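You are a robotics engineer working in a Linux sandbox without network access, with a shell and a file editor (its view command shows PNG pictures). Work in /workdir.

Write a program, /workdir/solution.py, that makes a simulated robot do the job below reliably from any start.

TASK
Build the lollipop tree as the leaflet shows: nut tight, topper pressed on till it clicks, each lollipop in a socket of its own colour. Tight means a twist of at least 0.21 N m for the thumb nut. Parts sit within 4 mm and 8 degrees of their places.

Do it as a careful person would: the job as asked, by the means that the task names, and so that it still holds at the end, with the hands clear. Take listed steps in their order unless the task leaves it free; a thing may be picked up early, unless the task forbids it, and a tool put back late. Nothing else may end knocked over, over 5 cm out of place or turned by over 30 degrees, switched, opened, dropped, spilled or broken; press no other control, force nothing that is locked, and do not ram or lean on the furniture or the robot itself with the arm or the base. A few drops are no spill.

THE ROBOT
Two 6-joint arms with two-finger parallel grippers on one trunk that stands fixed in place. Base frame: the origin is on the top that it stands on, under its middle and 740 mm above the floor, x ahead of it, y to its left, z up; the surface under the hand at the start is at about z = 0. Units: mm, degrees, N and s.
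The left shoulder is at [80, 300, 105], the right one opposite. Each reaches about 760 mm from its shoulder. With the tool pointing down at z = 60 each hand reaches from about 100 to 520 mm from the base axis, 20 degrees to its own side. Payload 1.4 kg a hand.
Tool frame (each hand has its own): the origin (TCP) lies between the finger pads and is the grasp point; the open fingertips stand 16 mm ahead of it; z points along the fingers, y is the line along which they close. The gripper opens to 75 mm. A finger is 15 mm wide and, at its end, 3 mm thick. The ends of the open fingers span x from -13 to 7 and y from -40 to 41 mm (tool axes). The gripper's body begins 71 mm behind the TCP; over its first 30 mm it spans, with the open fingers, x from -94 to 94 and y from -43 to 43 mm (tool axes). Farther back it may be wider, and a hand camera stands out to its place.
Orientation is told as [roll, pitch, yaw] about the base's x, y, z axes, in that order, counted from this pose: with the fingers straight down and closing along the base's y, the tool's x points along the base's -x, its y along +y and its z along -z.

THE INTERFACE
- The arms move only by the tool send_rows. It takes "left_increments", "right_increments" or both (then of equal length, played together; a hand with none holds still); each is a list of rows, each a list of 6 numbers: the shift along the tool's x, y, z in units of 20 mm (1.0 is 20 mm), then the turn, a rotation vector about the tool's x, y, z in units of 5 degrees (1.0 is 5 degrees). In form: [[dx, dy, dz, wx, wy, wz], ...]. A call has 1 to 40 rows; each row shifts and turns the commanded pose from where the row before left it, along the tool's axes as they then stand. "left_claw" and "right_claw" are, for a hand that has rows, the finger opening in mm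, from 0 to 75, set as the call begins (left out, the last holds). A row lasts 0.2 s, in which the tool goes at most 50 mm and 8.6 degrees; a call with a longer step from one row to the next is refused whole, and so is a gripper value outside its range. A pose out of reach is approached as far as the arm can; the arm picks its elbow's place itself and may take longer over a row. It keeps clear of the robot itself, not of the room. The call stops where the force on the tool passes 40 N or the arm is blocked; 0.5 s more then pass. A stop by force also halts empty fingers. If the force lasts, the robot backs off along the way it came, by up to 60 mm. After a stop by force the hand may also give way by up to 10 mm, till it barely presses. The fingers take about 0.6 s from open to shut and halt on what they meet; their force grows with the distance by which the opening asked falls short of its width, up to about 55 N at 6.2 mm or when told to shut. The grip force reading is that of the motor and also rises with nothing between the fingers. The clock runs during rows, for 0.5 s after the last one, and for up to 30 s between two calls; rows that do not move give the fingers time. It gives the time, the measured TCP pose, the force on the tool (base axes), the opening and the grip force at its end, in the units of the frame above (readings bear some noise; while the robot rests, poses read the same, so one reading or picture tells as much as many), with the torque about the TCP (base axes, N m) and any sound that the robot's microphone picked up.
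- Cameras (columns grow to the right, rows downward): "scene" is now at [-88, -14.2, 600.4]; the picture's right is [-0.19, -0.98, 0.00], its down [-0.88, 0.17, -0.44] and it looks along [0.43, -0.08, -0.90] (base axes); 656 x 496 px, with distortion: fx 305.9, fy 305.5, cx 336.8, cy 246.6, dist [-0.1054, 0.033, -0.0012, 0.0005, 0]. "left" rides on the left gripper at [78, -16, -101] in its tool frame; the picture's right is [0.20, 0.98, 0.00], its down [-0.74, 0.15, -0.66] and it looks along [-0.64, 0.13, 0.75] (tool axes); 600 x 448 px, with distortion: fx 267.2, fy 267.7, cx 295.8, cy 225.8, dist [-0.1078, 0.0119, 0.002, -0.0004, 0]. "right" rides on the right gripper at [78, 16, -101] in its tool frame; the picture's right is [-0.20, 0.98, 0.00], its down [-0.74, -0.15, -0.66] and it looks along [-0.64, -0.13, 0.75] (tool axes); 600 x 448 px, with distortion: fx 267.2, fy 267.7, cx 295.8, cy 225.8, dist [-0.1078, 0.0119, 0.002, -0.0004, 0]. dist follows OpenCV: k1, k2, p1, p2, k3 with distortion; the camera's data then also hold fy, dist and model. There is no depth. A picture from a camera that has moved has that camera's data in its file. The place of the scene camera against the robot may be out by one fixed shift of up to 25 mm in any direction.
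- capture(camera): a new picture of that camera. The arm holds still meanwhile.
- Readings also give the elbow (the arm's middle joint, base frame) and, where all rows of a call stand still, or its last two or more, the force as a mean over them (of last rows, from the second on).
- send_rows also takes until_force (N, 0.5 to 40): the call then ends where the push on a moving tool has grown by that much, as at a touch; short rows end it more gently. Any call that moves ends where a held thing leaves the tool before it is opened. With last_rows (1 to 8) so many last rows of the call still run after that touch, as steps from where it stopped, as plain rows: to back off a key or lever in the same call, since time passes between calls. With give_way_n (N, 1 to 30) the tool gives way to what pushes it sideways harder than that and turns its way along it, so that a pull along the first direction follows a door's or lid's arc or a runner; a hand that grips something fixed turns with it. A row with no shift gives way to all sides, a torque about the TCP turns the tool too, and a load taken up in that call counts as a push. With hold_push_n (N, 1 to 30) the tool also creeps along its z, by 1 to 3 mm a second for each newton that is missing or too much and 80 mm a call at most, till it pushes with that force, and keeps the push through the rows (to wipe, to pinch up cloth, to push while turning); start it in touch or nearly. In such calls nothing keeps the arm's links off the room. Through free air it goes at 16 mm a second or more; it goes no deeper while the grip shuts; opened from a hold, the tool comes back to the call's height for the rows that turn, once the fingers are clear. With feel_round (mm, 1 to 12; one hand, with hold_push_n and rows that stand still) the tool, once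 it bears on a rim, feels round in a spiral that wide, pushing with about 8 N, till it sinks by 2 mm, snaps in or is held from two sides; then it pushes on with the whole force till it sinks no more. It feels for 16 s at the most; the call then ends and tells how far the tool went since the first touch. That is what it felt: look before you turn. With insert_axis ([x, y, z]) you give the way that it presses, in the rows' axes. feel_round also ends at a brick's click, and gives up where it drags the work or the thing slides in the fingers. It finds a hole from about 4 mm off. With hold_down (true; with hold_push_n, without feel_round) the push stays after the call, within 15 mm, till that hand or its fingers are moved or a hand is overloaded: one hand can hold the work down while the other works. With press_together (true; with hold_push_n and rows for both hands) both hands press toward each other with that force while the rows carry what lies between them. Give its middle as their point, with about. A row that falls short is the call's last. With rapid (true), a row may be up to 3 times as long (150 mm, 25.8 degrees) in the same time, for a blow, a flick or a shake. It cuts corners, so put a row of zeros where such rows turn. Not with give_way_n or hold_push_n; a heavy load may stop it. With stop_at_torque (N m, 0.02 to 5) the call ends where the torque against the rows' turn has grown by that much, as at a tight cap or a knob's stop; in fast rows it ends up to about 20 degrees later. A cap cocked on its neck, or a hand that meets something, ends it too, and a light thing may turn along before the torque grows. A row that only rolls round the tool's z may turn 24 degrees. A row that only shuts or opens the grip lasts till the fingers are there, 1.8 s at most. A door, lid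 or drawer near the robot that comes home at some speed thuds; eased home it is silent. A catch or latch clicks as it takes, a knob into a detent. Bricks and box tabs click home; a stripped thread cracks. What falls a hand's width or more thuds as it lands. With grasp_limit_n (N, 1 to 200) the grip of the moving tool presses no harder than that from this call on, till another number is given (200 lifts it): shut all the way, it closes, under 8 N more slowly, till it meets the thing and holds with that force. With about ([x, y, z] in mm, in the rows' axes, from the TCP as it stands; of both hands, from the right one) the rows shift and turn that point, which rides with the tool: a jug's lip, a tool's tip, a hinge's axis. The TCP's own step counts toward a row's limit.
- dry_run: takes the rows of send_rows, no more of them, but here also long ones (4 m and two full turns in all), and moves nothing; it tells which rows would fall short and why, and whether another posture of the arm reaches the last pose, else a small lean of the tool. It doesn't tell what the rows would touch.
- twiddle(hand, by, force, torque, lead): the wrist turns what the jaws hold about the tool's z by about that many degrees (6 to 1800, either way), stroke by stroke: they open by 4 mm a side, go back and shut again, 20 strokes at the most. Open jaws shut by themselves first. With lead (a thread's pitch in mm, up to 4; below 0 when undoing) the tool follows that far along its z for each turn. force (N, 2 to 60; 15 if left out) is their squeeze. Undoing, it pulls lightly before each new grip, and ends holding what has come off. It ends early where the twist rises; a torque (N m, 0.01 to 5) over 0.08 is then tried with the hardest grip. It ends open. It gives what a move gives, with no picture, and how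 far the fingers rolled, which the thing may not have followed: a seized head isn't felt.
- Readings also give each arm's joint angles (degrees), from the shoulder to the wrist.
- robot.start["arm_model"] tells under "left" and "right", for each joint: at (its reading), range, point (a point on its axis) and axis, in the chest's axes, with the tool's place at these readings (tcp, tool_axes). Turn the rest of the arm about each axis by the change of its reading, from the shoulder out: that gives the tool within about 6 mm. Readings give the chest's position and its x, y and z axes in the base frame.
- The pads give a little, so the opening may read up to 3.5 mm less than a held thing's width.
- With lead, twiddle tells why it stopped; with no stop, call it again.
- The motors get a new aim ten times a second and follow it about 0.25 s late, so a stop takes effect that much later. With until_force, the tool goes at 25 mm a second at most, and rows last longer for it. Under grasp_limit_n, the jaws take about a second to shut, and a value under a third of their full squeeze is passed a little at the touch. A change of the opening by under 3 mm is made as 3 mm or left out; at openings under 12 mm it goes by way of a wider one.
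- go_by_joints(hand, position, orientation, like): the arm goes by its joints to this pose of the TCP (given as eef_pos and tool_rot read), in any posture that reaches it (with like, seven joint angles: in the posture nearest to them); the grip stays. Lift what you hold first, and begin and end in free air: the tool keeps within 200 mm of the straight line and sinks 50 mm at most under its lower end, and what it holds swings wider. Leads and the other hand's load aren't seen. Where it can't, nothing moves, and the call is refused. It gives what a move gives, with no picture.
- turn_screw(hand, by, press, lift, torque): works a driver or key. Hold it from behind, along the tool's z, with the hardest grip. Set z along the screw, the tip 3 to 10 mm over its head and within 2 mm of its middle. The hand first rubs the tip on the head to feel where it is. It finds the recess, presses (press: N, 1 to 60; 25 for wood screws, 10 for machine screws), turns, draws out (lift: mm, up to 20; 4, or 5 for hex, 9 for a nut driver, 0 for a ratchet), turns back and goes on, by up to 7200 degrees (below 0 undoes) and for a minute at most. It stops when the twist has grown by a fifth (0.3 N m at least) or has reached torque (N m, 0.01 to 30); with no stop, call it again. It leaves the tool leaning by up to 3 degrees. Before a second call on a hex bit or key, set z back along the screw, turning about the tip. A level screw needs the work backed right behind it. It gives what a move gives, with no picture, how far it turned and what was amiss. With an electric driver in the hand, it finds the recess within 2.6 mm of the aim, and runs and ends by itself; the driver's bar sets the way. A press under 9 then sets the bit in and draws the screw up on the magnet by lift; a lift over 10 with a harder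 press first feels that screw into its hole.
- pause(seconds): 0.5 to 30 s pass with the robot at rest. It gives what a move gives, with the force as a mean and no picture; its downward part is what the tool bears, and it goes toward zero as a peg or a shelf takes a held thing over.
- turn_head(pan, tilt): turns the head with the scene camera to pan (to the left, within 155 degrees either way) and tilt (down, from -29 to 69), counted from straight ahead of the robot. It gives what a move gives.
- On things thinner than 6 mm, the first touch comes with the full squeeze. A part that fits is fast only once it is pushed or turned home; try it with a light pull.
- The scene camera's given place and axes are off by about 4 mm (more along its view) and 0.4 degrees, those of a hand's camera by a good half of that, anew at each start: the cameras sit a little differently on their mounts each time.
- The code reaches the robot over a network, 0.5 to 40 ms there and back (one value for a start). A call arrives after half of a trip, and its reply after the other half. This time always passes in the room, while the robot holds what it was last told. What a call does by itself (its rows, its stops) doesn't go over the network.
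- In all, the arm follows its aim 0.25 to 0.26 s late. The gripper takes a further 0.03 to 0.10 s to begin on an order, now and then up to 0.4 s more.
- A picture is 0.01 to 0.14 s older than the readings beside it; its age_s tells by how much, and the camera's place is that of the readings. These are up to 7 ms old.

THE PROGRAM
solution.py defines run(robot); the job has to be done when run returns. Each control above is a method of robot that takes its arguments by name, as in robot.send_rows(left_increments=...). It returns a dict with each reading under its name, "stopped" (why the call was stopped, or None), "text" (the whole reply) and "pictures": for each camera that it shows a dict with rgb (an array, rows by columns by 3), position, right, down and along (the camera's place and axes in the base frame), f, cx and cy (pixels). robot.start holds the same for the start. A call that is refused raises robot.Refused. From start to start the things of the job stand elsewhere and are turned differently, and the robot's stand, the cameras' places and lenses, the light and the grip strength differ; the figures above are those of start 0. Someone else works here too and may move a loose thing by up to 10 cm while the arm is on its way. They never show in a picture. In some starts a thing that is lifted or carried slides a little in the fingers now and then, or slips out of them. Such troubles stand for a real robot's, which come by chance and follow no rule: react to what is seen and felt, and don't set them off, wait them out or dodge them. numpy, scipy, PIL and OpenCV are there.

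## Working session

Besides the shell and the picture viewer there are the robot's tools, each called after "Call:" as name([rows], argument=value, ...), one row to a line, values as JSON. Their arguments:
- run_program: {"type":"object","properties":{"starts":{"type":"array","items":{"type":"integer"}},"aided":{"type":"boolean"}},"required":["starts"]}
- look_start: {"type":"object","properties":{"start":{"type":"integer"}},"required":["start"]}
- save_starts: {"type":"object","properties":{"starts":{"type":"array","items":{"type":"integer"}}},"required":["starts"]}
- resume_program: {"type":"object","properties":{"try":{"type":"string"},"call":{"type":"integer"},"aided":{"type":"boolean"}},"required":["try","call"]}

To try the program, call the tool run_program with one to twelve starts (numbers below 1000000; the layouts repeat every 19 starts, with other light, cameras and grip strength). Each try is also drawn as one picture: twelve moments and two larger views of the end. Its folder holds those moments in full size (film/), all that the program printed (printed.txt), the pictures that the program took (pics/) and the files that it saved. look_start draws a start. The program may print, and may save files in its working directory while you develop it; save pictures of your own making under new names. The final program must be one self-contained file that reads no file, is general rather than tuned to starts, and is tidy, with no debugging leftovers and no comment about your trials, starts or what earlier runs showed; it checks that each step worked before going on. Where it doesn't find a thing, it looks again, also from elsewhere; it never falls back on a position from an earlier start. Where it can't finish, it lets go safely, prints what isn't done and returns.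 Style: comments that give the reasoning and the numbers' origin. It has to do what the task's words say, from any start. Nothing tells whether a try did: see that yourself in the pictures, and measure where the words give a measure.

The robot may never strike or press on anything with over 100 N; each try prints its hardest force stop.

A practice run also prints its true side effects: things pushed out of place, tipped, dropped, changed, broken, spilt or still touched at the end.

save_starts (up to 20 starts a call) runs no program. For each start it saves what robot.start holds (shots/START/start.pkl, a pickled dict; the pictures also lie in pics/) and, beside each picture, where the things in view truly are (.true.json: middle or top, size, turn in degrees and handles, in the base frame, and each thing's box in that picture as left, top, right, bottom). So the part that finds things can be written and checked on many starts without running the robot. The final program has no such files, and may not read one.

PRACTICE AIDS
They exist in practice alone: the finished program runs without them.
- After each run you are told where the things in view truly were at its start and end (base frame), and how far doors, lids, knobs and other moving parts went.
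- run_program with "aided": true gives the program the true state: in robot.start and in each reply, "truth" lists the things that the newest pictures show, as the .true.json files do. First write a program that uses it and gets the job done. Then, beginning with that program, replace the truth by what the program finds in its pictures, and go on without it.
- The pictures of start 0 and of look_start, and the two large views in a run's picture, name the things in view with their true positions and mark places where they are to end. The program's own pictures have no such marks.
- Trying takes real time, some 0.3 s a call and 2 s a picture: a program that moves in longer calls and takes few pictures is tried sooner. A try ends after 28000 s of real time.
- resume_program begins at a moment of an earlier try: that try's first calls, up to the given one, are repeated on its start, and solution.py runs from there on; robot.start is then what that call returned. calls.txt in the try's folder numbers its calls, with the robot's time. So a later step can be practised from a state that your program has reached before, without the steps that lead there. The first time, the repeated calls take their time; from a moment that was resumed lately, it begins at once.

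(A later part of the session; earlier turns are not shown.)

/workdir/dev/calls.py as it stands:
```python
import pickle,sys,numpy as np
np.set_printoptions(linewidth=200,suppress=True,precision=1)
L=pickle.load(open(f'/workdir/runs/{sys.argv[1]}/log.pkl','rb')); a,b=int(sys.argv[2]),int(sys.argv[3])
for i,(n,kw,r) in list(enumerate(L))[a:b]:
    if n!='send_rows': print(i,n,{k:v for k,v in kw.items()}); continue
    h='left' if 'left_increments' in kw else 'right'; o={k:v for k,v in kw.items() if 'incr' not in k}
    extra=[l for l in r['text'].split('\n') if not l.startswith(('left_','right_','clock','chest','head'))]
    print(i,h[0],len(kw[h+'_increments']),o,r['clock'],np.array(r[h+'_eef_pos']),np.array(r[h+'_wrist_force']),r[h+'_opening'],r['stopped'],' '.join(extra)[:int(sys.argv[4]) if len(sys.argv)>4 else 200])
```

```bash
cd /workdir; python dev/calls.py 061_start133 995 1012 330; python dev/calls.py 061_start51 1247 1260 330;  awk '/smalltier/{f=1} f' runs/061_start39/log.txt | head -24 | cut -c1-200; python dev/calls.py 061_start39 184 200 330
```

```text
995 l 17 {} 1747.0 [319.  299.9 405.3] [0.1 0.8 0.3] 35.0 None left joints allow a turn about the tool's z of: [120.0, -120.0] stops so far: 6, the hardest at 40 N
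996 r 40 {} 1755.6 [  -3.9 -552.8   95.1] [ 0.5  0.6 -0.3] 51.1 None right joints allow a turn about the tool's z of: [30.0, -210.0] stops so far: 6, the hardest at 40 N
997 r 8 {} 1757.8 [  84.7 -484.4   85.7] [ 0.6 -0.5 -0.8] 51.1 None right joints allow a turn about the tool's z of: [20.0, -230.0] stops so far: 6, the hardest at 40 N
998 capture {'camera': 'right'}
999 r 6 {} 1759.1 [  85.1 -484.    51.2] [ 0.4 -0.1  0.8] 51.1 None right hand out of reach, approached as far as the arm can: row 4 (row 4: the arm would meet the robot's body; short by 8.0 mm and 0.0 degrees) right joints allow a turn about the tool's z of: [20.0, -110.0] stops so far: 6, the hardest at 40 N
1000 r 4 {} 1760.4 [  84.9 -483.3   84.8] [ 0.4 -0.4 -0.8] 51.1 None right joints allow a turn about the tool's z of: [20.0, -230.0] stops so far: 6, the hardest at 40 N
1001 r 5 {} 1762.0 [  84.9 -483.4   84.9] [0.  0.9 0. ] 51.1 None right joints allow a turn about the tool's z of: [20.0, -230.0] stops so far: 6, the hardest at 40 N
1002 capture {'camera': 'right'}
1003 r 6 {} 1763.4 [  84.2 -485.4   50.1] [0.1 0.9 0.4] 51.1 None right hand out of reach, approached as far as the arm can: row 4 (row 4: the arm would meet the robot's body; short by 7.0 mm and 0.0 degrees) right joints allow a turn about the tool's z of: [0.0, -110.0] stops so far: 6, the hardest at 40 N
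1004 r 5 {} 1765.0 [  84.8 -483.7   83.2] [ 0.8 -0.2  0.1] 51.1 None right joints allow a turn about the tool's z of: [20.0, -230.0] stops so far: 6, the hardest at 40 N
1005 r 6 {} 1766.8 [  86.9 -484.9   82.5] [-0.6  1.   0. ] 51.1 None right joints allow a turn about the tool's z of: [10.0, -240.0] stops so far: 6, the hardest at 40 N
1006 capture {'camera': 'right'}
1007 r 6 {} 1768.6 [  88.4 -484.2   32.3] [-0.4 -1.1  0.3] 51.1 None right joints allow a turn about the tool's z of: [0.0, -240.0] stops so far: 6, the hardest at 40 N
1008 r 4 {} 1769.3 [  88.5 -484.2   32.3] [-0.7  0.5  0.9] 51.1 None right hand out of reach, approached as far as the arm can: row 1 (row 1: the arm would meet the robot's body; short by 3.0 mm and 0.0 degrees) right joints allow a turn about the tool's z of: [0.0, -240.0] stops so far: 6, the hardest at 40 N
1009 r 6 {} 1771.0 [  88.5 -484.7   82.7] [-0.9 -1.6  1.2] 51.1 None right joints allow a turn about the tool's z of: [10.0, -240.0] stops so far: 6, the hardest at 40 N
1010 r 6 {} 1772.9 [  84.1 -485.4   84.9] [-0.3 -0.2  0.4] 51.1 None right joints allow a turn about the tool's z of: [20.0, -230.0] stops so far: 6, the hardest at 40 N
1011 capture {'camera': 'right'}
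1247 l 2 {'left_claw': 51.2} 2217.1 [ 99.8 489.5  80.1] [ 1.4  0.1 -0.5] 51.0 None left joints allow a turn about the tool's z of: [240.0, -10.0]
1248 l 9 {} 2219.5 [106.3 495.3  73.7] [ 1.1 -0.5  0.7] 51.0 None left joints allow a turn about the tool's z of: [250.0, 0.0]
1249 capture {'camera': 'left'}
1250 l 6 {} 2220.7 [107.1 494.8  48.2] [-0.3  0.2 -0.1] 51.0 None left hand out of reach, approached as far as the arm can: row 3 (row 3: the arm would meet the robot's body; short by 9.0 mm and 1.0 degrees) left joints allow a turn about the tool's z of: [0.0, 0.0]
1251 l 4 {} 2222.1 [110.1 494.5  72.1] [-0.1 -0.1  0. ] 51.0 None left joints allow a turn about the tool's z of: [260.0, 0.0]
1252 l 2 {'left_claw': 45.2} 2223.1 [110.3 494.2  72.1] [-0.2  0.1 -0.3] 45.1 None left joints allow a turn about the tool's z of: [260.0, 0.0]
1253 l 5 {} 2224.7 [109.5 494.   72.1] [ 1.  -0.5 -0.8] 45.1 None left joints allow a turn about the tool's z of: [260.0, 0.0]
1254 capture {'camera': 'left'}
1255 l 6 {} 2225.8 [107.7 496.3  50.1] [-0.6 -0.2  1. ] 45.1 None left hand out of reach, approached as far as the arm can: row 3 (row 3: the arm would meet the robot's body; short by 9.0 mm and 0.0 degrees) left joints allow a turn about the tool's z of: [0.0, 0.0]
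1256 l 3 {} 2227.0 [108.9 493.4  71.3] [ 0.3  0.4 -1.3] 45.1 None left joints allow a turn about the tool's z of: [260.0, 0.0]
1257 l 5 {} 2228.6 [110.5 493.4  72.1] [-1.3 -0.4 -0.6] 45.1 None left joints allow a turn about the tool's z of: [260.0, 0.0]
1258 capture {'camera': 'left'}
1259 l 6 {} 2229.8 [110.1 494.7  49.8] [0.1 0.9 0.5] 45.1 None left hand out of reach, approached as far as the arm can: row 3 (row 3: the arm would meet the robot's body; short by 10.0 mm and 0.0 degrees) left joints allow a turn about the tool's z of: [0.0, 0.0]
183 ck_183_smalltier.pkl clock 333 real 938
187 seen nut 0.91 [0.2 0.3 0. ]
191 seen nut 0.8 [-0.9  0.3  0. ]
197 seen nut 0.9 [ 1.8 -1.   0.1]
203 seen nut 0.64 [ 3.4  2.3 -0.2]
209 seen nut 0.36 [-4.5 -1.3  0.1]
209 lost ['nut']
217 seen nut 0.06 [ 0.4  0.3 -0.4]
217 lost ['nut']
227 seen nut 0.97 [ 1.3 -0.8 -0.2]
233 seen nut 0.62 [ 3.   3.5 -0.1]
235 TROUBLE the nut couldn't be found or taken [('fit', 2728), ('slip_on', 2500), ('fetch', 2321)]
244 tree 0.49 [-0.2  0.2 -0.9  0.1  0.4  1.5]
244 tier 0.5 [ 0.   0.  -1.   0.1  0.3 -0. ]
244 tier 0.61 [-0.7 -0.2 -1.2 -0.3 -0.1 -2.1]
247 seen nut 0.85 [-4.6 -2.5  0.2]
250 seen nut 0.39 [ 0.7 -1.  -0.1]
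250 lost ['nut']
263 seen nut 0.91 [-0.2 -0.  -0.6]
269 seen nut 0.69 [ 2.8  2.4 -0.3]
274 seen nut 0.52 [-4.1 -0.4  0.2]
274 lost ['yellow lollipop']
284 seen nut 0.0 [0.  0.  0.3]
284 lost ['nut']
184 r 2 {'right_claw': 51.8} 352.8 [ 310.2 -179.   185.8] [0.3 0.1 0.4] 52.0 None right joints allow a turn about the tool's z of: [240.0, -10.0]
185 r 40 {} 361.4 [ 255.5 -283.1  147. ] [0.8 0.7 1.8] 52.0 None right joints allow a turn about the tool's z of: [40.0, -210.0]
186 r 8 {} 363.5 [ 126.3 -205.7   84.6] [ 0.  -1.2 -0.3] 52.0 None right joints allow a turn about the tool's z of: [10.0, -80.0]
187 capture {'camera': 'right'}
188 r 6 {} 364.5 [ 126.1 -205.3   75.7] [-0.5 -0.1  1.2] 52.0 None right hand out of reach, approached as far as the arm can: row 2 (row 2: the arm would meet the robot's body; short by 11.0 mm and 0.0 degrees) right joints allow a turn about the tool's z of: [0.0, -70.0]
189 r 2 {} 365.5 [ 123.5 -206.4   82.4] [-0.4 -1.1 -0.7] 52.0 None right joints allow a turn about the tool's z of: [0.0, -80.0]
190 r 18 {} 389.1 [ 119.8 -205.5   82.5] [0.4 0.1 0.7] 52.0 None right joints allow a turn about the tool's z of: [0.0, -40.0]
191 capture {'camera': 'right'}
192 r 6 {} 390.1 [ 118.6 -206.3   73.5] [-0.1 -1.   0.8] 52.0 None right hand out of reach, approached as far as the arm can: row 2 (row 2: the arm would meet the robot's body; short by 11.0 mm and 0.0 degrees) right joints allow a turn about the tool's z of: [0.0, -30.0]
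193 r 2 {} 391.0 [ 118.1 -207.5   81.1] [ 0.3 -0.2 -0.2] 52.0 None right joints allow a turn about the tool's z of: [0.0, -40.0]
194 r 2 {'right_claw': 38.8} 409.8 [ 117.9 -207.6   81.4] [-0.2 -0.2 -1. ] 38.8 None right joints allow a turn about the tool's z of: [10.0, -40.0]
195 r 40 {} 418.3 [ 159.9 -206.2   94.5] [ 2.2 -0.3  0.6] 38.8 None right joints allow a turn about the tool's z of: [210.0, -30.0]
196 r 7 {} 420.3 [ 125.4 -211.6   82.8] [-0.8  0.9 -0.2] 38.8 None right joints allow a turn about the tool's z of: [90.0, 0.0]
197 capture {'camera': 'right'}
198 r 6 {} 421.2 [ 124.7 -212.7   70.7] [-0.7  0.2  0.4] 38.8 None right hand out of reach, approached as far as the arm can: row 2 (row 2: the arm would meet the robot's body; short by 10.0 mm and 0.0 degrees) right joints allow a turn about the tool's z of: [80.0, 0.0]
199 r 2 {} 422.2 [ 124.8 -212.7   80.7] [-0.6  0.7 -0.5] 38.8 None right joints allow a turn about the tool's z of: [100.0, 0.0]
```

```bash
cd /workdir; wc -l src/*.py; cat src/80_handling.py
```

```text
    24 src/00_head.py
   192 src/10_geometry.py
   153 src/20_shapes.py
   329 src/30_arm.py
   116 src/40_camera.py
    86 src/50_parts.py
   166 src/60_fitting.py
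   386 src/65_finding.py
   142 src/68_calibration.py
   227 src/70_workplace.py
   166 src/75_planning.py
   334 src/80_handling.py
   354 src/85_building.py
   162 src/90_job.py
  2837 total


# ----------------------------------------------------------------------------------------------
# Taking things and putting them down
# ----------------------------------------------------------------------------------------------

class Handling(Workplace):
    """The workplace, with the means to move what lies loose on it."""

    def __init__(self, robot):
        super().__init__(robot)
        self.play = 12  # the fingers open at least this much wider than the thing
        self.failed = []  # grasps that came to nothing
        self.searched = None  # the place round which things were last looked for
        self.pries_left = 4

    def clearances(self, arm, thing, grasps, part, play, wanted=True):
        """For any array of grasps, the least gap round the hand and the way by which it lifts the thing.

        That way is straight up, or else back along the fingers; from a rack it is along the stick.
        """
        others, balls = self.known([thing]), load_balls(thing)
        space, obstacles = Space(arm, others + rest_of(thing, part), width_of(thing, part) + play), Obstacles(others)
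        touching = min(0, obstacles.gap(balls[None, :, :3], balls[:, 3])[0]) - 1.5
        gaps, outs = np.full(grasps.shape[:-2], -99.0), np.zeros(grasps.shape[:-2] + (3,))
        for out in [-thing.axis] if racked(thing) else [Z, -grasps[..., :3, 2]]:
            out = np.broadcast_to(out, outs.shape)
            gap = space.way_gap(approaches(grasps, out), wanted & (gaps < 3) & (out[..., 2] > 0.3))
            for lift in LIFTS[1:]:
                good = gap > 0
                gap[good] -= 99 * (obstacles.gap(balls[:, :3] + lift * out[good][:, None], balls[:, 3]) < touching)
            outs[gap > gaps], gaps = out[gap > gaps], np.maximum(gap, gaps)
        return gaps, outs

    def grasp_scores(self, arm, thing, grasps, part, wanted=True):
        """A score for each grasp: by how clear the hand is, and how unlike it is to those that failed."""
        wanted = wanted & (wedged_in(thing, self.things) is None)
        gaps, outs = self.clearances(arm, thing, grasps, part, self.play, wanted)
        scores = np.where(gaps > LEAST_GAP, 2 * np.minimum(gaps, 6), -99)  # 6 mm is all the room that it needs
        scores = scores - askew(thing, grasps, part) - 2 * (outs[..., 2] < 1)
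        for failed in self.failed:
            alike = np.exp(2 * (np.sum(grasps[..., :3, :3] * failed[:3, :3], (-1, -2)) - 3))  # 1/e at 40 degrees
            scores -= 12 * alike * (norm(grasps[..., :3, 3] - failed[:3, 3]) < 25)
        return scores

    def fitting_scores(self, goal, more=()):
        """For each arm, how well the goal is reached in each hold and turn of the grasp."""
        held, costs = holds(goal.thing)
        rated = []
        for arm in self.arms:
            scores = goal.rate(Space(arm, self.known() + list(more), width_of(goal.thing) + 10), held)[0]
            if "tier" in goal.thing.kind:  # its hole fits the post in two ways
                scores = np.maximum(scores, np.roll(scores, len(TURNS) // 2, 1))
            else:  # any turn will do; the fewer are clear, the less the hold may differ from the one meant
                scarce = np.array([0, 30, 12, 4, 1, 0])[np.minimum((scores > 0).sum(1), 5)]
                scores = (scores.max(1) - scarce)[:, None] + np.zeros(len(TURNS))
            rated.append(scores - costs[:, None])
        return rated

    def best_grasp(self, things, rated):
        """Arm, thing and pose of the best grasp from which one of the things can be fitted; or None."""
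        best, plan = -40, None
        for thing, (arm, fitting) in product(things, zip(self.arms, rated)):
            grasps = fitting_grasps(thing, stances(thing))
            scores = self.grasp_scores(arm, thing, grasps, BODY, fitting > -40) + fitting
            if scores.max() > best:
                best, plan = scores.max(), (arm, thing, grasps[np.unravel_index(scores.argmax(), scores.shape)])
        return plan

    def free_spots(self, thing, rated, n=1500):
        """Poses in which a thing could lie clear of all others, and what each is worth as its next place."""
        places = RNG.uniform([70, -520, 0], [520, 520, 0], (n, 3))
        lying = laid_flat(thing.at(turn(1, 90 * (thing.kind in STALKED))))
        poses = shift(places) @ turn(2, RNG.uniform(0, 360, n)) @ lying
        balls = load_balls(thing.at(np.eye(4)))
        middles = carry(poses, balls[:, :3])
        room = Obstacles(self.known([thing])).gap(middles, balls[:, 3])
        poses = poses[(room > 18) & self.on_table(middles, 50).all(1)][:250]
        # A place where no arm can take it for fitting is worth the more, the nearer it is to both.
        worth = -20 - np.max([norm(poses[:, :3, 3] - arm.foot) for arm in self.arms], 0) / 10
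        turns = slice(18, 19) if thing.kind in STALKED else slice(0, None, 3)  # a lying stick is taken from above
        if rated is None:  # it will wait there while the tree grows
            worth -= np.maximum(0, 220 - norm(poses[:, :3, 3] - self.tree[0].place)) / 2
        for arm, fitting in zip(self.arms, rated or []):
            space = Space(arm, self.known([thing]), width_of(thing) + 24)
            gaps = space.way_gap(approaches(fitting_grasps(thing, poses)[:, :, turns], Z), fitting[:, turns] > -40)
            # Two holds that will do leave some room for it to roll.
            scores = np.where(gaps > 4, 2 * np.minimum(gaps, 6) + fitting[:, turns], -99)
            scores = np.sort(scores.reshape(len(poses), -1))
            worth = np.maximum(worth, (2 * scores[:, -1] + np.maximum(scores[:, -2], 0)) / 3)
        # Near the robot's own body the controller may bar a hand.
        from_trunk = np.min([norm(poses[:, :3, 3] - t.place) for t in self.room if t.kind == "trunk"], 0)
        return poses, worth - np.maximum(0, 200 - from_trunk) / 5 - norm(poses[:, :3, 3] - thing.place) / 100

    def laying_plan(self, arm, thing, width, held, spots):
        """For each way that a thing is held (tool poses in its frame) and each spot, the tool's pose and a score."""
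        space = Space(arm, self.known([thing]), width + 10)
        if thing.kind in STALKED:  # it may lie on any side: the one that keeps the hand off the table and upright
            rolls = turn(2, np.arange(0, 360, 3.0))
            tools = spots[0] @ rolls[:, None] @ held
            lowest = (carry(tools, space.hand[:, :3])[..., 2] - space.hand[:, 3]).min(-1)
            steep = np.abs(tools[..., 2, 1]) > 0.5  # it would stay on the lower finger
            held = rolls[(np.minimum(lowest, 3) - 10 * tools[..., 2, 2] - 99 * steep).argmax(0)] @ held
        poses = spots @ held[:, None]
        gaps = space.way_gap(approaches(poses, Z))
        return poses, np.where(gaps > 0, 2 * np.minimum(gaps, 6), -999)

    def best_shift(self, thing, rated):
        """Score, arm and grasp for laying a thing where it is better taken, with the spots and their worth."""
        spots, worth = self.free_spots(thing, rated)
        best, plan = -300, None
        for arm, part in product(self.arms if len(spots) else [], handles(thing)):
            grasps = any_grasps(thing, part)
            scores = self.grasp_scores(arm, thing, grasps, part)
            good = np.argsort(-scores - RNG.uniform(0, 3, len(scores)))[:16]
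            good = good[scores[good] > -40]
            near = np.argsort(-np.where(norm(spots[:, :3, 3] - arm.foot) < 480, worth, -999))[:50]
            if len(good):
                held = inverse(thing.pose) @ grasps[good]
                laying = self.laying_plan(arm, thing, width_of(thing, part), held, spots[near])[1]
                total = scores[good] + (laying + worth[near]).max(1)
                if total.max() > best:
                    best, plan = total.max(), ((arm, thing, grasps[good[total.argmax()]], part), spots, worth)
        return best, plan

    def reach(self, arm, pose):
        """Takes a hand to the pose from which it goes straight into a tight place, and comes back to."""
        self.park(but=arm)
        self.travel(arm, arm.joints(pose))
        arm.way_back = pose, arm.width + 10 if arm.load else arm.opening

    def finds_as_known(self, thing, view):
        """Places a thing anew by a close view. If it or a neighbour has gone, it looks for them instead."""
        fit = refit(thing, [view], self.known([thing]), (6, 3, 1.2))
        sure, pose = belief(thing, fit), fit.pose
        if thing.kind in STALKED and sure < 0.7:
            sure, pose = best_of([(sure, pose), *fits_by_halves(thing.at(pose), [view], self.known([thing]))])
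        if thing.kind in STALKED and sure < 0.6 and not rests(thing):
            sure, pose = best_of([(sure, pose), fit_stalk(thing, [view], self.known([thing]))])
        log("seen", thing.name, sure, pose[:3, 3] - thing.place)
        # A neighbour that has gone from its place may now lie under the fingers.
        fresh = self.searched is not None and norm(self.searched - thing.place) < 5
        neighbours = [t for t in self.loose_parts() if t is not thing and norm(t.place - thing.place) < 220]
        lost = [t for t in neighbours if not fresh and self.gone(t, [view])] + [thing] * int(sure < 0.4)
        self.searched = thing.place if lost else None
        if lost:
            log("lost", [t.name for t in lost])
            self.things = [t for t in self.things if t not in lost]
            self.search(lost[-1].place * [1, 1, 0])
        else:
            thing.pose = pose
        return not lost

    def pick(self, arm, thing, grasp, part=BODY):
        """Takes a thing and lifts it; tells whether it did."""
        width, before = width_of(thing, part), thing.pose
        rooms = [(play, *self.clearances(arm, thing, grasp[None], part, play)) for play in (26, 20, self.play)]
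        play, _, (out,) = max(rooms, key=lambda room: min(room[0] / 2, room[1][0] + 4))
        if abs(arm.opening - width - play) > 1:
            arm.claw(width + play)
        self.failed.append(grasp)
        self.reach(arm, shift(HOVER * out) @ grasp)
        if not self.finds_as_known(thing, snap(arm)):
            return False
        after = thing.pose if "tier" in thing.kind else frame(thing.place, thing.axis, before[:3, 0])
        grasp = after @ inverse(before) @ grasp
        moved = norm(grasp[:3, 3] - self.failed[-1][:3, 3]) > 3
        if moved and self.clearances(arm, thing, grasp[None], part, play)[0][0] < 0:
            return False
        arm.way_back = shift(HOVER * out) @ grasp, arm.opening
        try:
            there = not arm.line(shift(7 * out) @ grasp) and arm.settle(grasp, (0, 0, 8))
        except Barred:
            arm.back_out()
            return False
        if there:
            arm.claw(0)
        log("shut", there, part, out, arm.opening, step_of(inverse(grasp) @ arm.pose), arm.force)
        self.things.remove(thing)
        if not there or not max(1, width - 4.5) < arm.opening < width + 3:
            arm.back_out()
            self.search(thing.place * [1, 1, 0])
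            return False
        load = thing.at(inverse(arm.pose) @ thing.pose)
        if part == BODY:  # the fingers have drawn it to their middle
            load.pose = shift(-middle_of(load) * Y) @ load.pose
        if thing.kind in RINGS and load.axis[2] > 0:
            load.pose = end_for_end(load)
        arm.load, arm.width = load, width
        self.failed.pop()
        arm.back_out()
        return True

    def measure_load(self, arm, views):
        """Finds how the held thing sits in the fingers; tells how sure that is."""
        held, others = arm.held, self.things + self.tree
        if held.kind in STALKED:
            sure, pose = fit_stalk(held, views, others + [arm.as_seen()], arm.pose[:3, 1])
        else:
            if held.kind == "nut":  # over the white tier its wall mirrors that, and only its face looks like brass
                held.solids = [rod((HEIGHTS["nut"] - 0.6) * Z, HEIGHTS["nut"] * Z, width_of(held) / 2, "brass")]
            fit = Fit(held, views, (2, 1, 2, 2, 4, 3), (4, 2, 1), others, arm.pose)
            sure, pose = belief(held, fit), fit.pose
        log("held", sure, (inverse(arm.pose) @ pose - arm.load.pose)[:3, 3], step_of(inverse(arm.pose) @ pose @ inverse(arm.load.pose))[3:], arm.opening)
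        if sure > 0.3:
            arm.load.pose = inverse(arm.pose) @ pose
        return sure

    def lay_down(self, arm, spots, worth):
        """Lays the held thing at the best of the spots; from a little higher if the hand would meet the table."""
        thing, held = arm.held, inverse(arm.load.pose)[None]
        for drop in (0.5, 6, 12, 18, 24) if len(spots) else ():
            poses, scores = self.laying_plan(arm, thing, arm.width, held, shift(drop * Z) @ spots)
            if scores.max() > 0:
                break
        else:
            raise Trouble(f"there is no room to lay the {thing.name} down")
        pose = poses[0, (scores[0] + worth).argmax()]
        self.reach(arm, shift(HOVER * Z) @ pose)
        arm.line(shift(7 * Z) @ pose, 8)
        arm.settle(pose, middle_of(arm.load), 1.0)
        thing.pose, arm.load = laid_flat(arm.held), None
        self.things.append(thing)
        arm.back_out()
        log("laid", self.things[-1].place, drop)

    def shift_aside(self, things, rated):
        """Lays one of the things where it is better taken; tells whether there was a grasp for that.

        If need be, it makes do with less room round the fingers and less distance from the robot itself.
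        """
        usual = self.room, self.play
        tight = trunk([arm.foot for arm in self.arms], 2) + [t for t in self.room if t.kind != "trunk"], 7
        for self.room, self.play in usual, tight:
            try:
                _, plan = best_of([self.best_shift(thing, rated) for thing in things] + [(-999, None)])
                taken = plan and self.pick(*plan[0])
            finally:
                self.room, self.play = usual
            if taken:
                self.lay_down(plan[0][0], *plan[1:])
            if plan:
                return True
        return False

    def prying_plan(self, thing, rack):
        """The arm and the way with the tips nearest to the rack's middle, where they hold it down best; or None."""
        ways, plans = prying_ways(thing, rack), []
        tips = carry(inverse(rack.pose) @ ways[:, 0], TIP_CORNERS)[:, 0, :2]
        on_rack = (np.abs(tips) < rack.solids[0].half[:2] - 8).all(1)
        for arm in self.arms:
            space = Space(arm, self.known([thing, rack]), 40)
            gaps = space.way_gap(np.concatenate([ways, OVER_BALL @ ways[:, 3:]], 1), on_rack)
            plans += [(norm(tips[k]) - min(gaps[k], 12) / 2, arm, k) for k in np.flatnonzero(gaps > 4)]
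        return min(plans, key=lambda plan: plan[0])[1:] if plans else None

    def pry_out(self, thing):
        """Eases a wedged lollipop out, as a claw hammer draws a nail, and lays it down; tells whether it tried.

        The wood grips the stick with some 40 N and the rack weighs 1.5, so a pull would only lift the rack.
        """
        rack = wedged_in(thing, self.things)
        plan = rack and self.pries_left and self.prying_plan(thing, rack)
        if not plan:
            return False
        log("pry plan", plan and (plan[0].name, plan[1]))
        (arm, k), self.pries_left = plan, self.pries_left - 1
        arm.claw(40)
        self.reach(arm, OVER_BALL @ prying_ways(thing, rack)[k, 10])  # from there the ball doesn't hide the stick
        if not self.finds_as_known(thing, snap(arm)):
            return True
        way = prying_ways(thing, rack)[k]
        rests = forward(arm.joints(way), arm.side)
        self.things.remove(thing)
        arm.way_back = OVER_BALL @ way[3], 40
        arm.line(OVER_BALL @ way[3])
        arm.line(shift(10 * Z) @ way[0])
        arm.settle(shift(3 * Z) @ way[0], FINGERTIP)
        arm.press(rests[0], -12 * Z, FINGERTIP)
        arm.claw(0)
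        log("shut", arm.opening)
        if 1 < arm.opening < 7:
            arm.way_back = shift(HOVER * Z) @ way[-1], 14
            # The stick comes in jerks, and one may stop a call; the next then takes up the rest.
            for rest in [*rests[1:], rests[-1]]:
                arm.press(rest, -12 * Z, FINGERTIP)
                log("bear", (arm.reply["stopped"] or "")[:20], (carry(arm.pose, [FINGERTIP]) - carry(way[0], [FINGERTIP]))[0], angle(arm.pose[:3, 2], way[0][:3, 2]), arm.force, arm.opening)
            arm.line(shift(45 * Z) @ way[-1], 5)
            fit = refit(rack, [snap(arm)], [], (30, 16, 8, 4, 2))
            log("rack", fit.quality, fit.pose[:3, 3] - rack.place, bearing(fit.pose[:3, 0]), arm.opening, tru(arm.robot, thing.name, thing.place))
            if fit.quality > 0.5 and arm.opening > 1:  # the rack has stayed on the table
                rack.pose = fit.pose
                arm.load, arm.width = thing.at(inverse(way[0]) @ thing.pose), width_of(thing, STICK)
            else:
                arm.line(way[-1], 5)
        arm.back_out()
        if arm.load:
            self.lay_down(arm, *self.free_spots(arm.held, None))
            thing = self.things.pop()  # the stick has slid in the fingers, so it doesn't lie just where it was meant to
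        self.search(thing.place * [1, 1, 0])
        return True

    def walled_in(self):
        """The lollipops, and the topper, that no hand could take once the tree is up."""
        crown = Thing("crown", [rod(40 * Z, 145 * Z, 108), rod(145 * Z, 215 * Z, 80)], self.tree[0].pose)
        near = [thing for thing in self.things if thing.kind in STALKED and norm(thing.place - crown.place) < 260]
        self.room.append(crown)
        walled = [thing for thing in near
                  if all(self.grasp_scores(arm, thing, any_grasps(thing, part), part).max() < -20
                         for arm, part in product(self.arms, handles(thing)))]
        self.room.remove(crown)
        return walled

    def fetch(self, goal):
        """Gets the goal's part into a hand, held so that it can be fitted; gives that arm."""
        rated = self.fitting_scores(goal)
        if max(scores.max() for scores in rated) < -40:
            raise Trouble(f"no hand can reach the place of the {goal.thing.name}")
        for _ in range(8):
            things = [thing for thing in self.things if thing.name == goal.thing.name]
            plan = self.best_grasp(things, rated)
            if not things:
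                self.search()
                if not any(thing.name == goal.thing.name for thing in self.things):
                    break
            elif plan:
                if self.pick(*plan):
                    return plan[0]
            elif not (any(map(self.pry_out, things)) or self.shift_aside(things, rated)):
                neighbours = [t for t in self.loose_parts()
                              if t not in things and any(norm(t.place - thing.place) < 130 for thing in things)]
                if not self.shift_aside(neighbours, None):
                    break
        raise Trouble(f"the {goal.thing.name} couldn't be found or taken")
```

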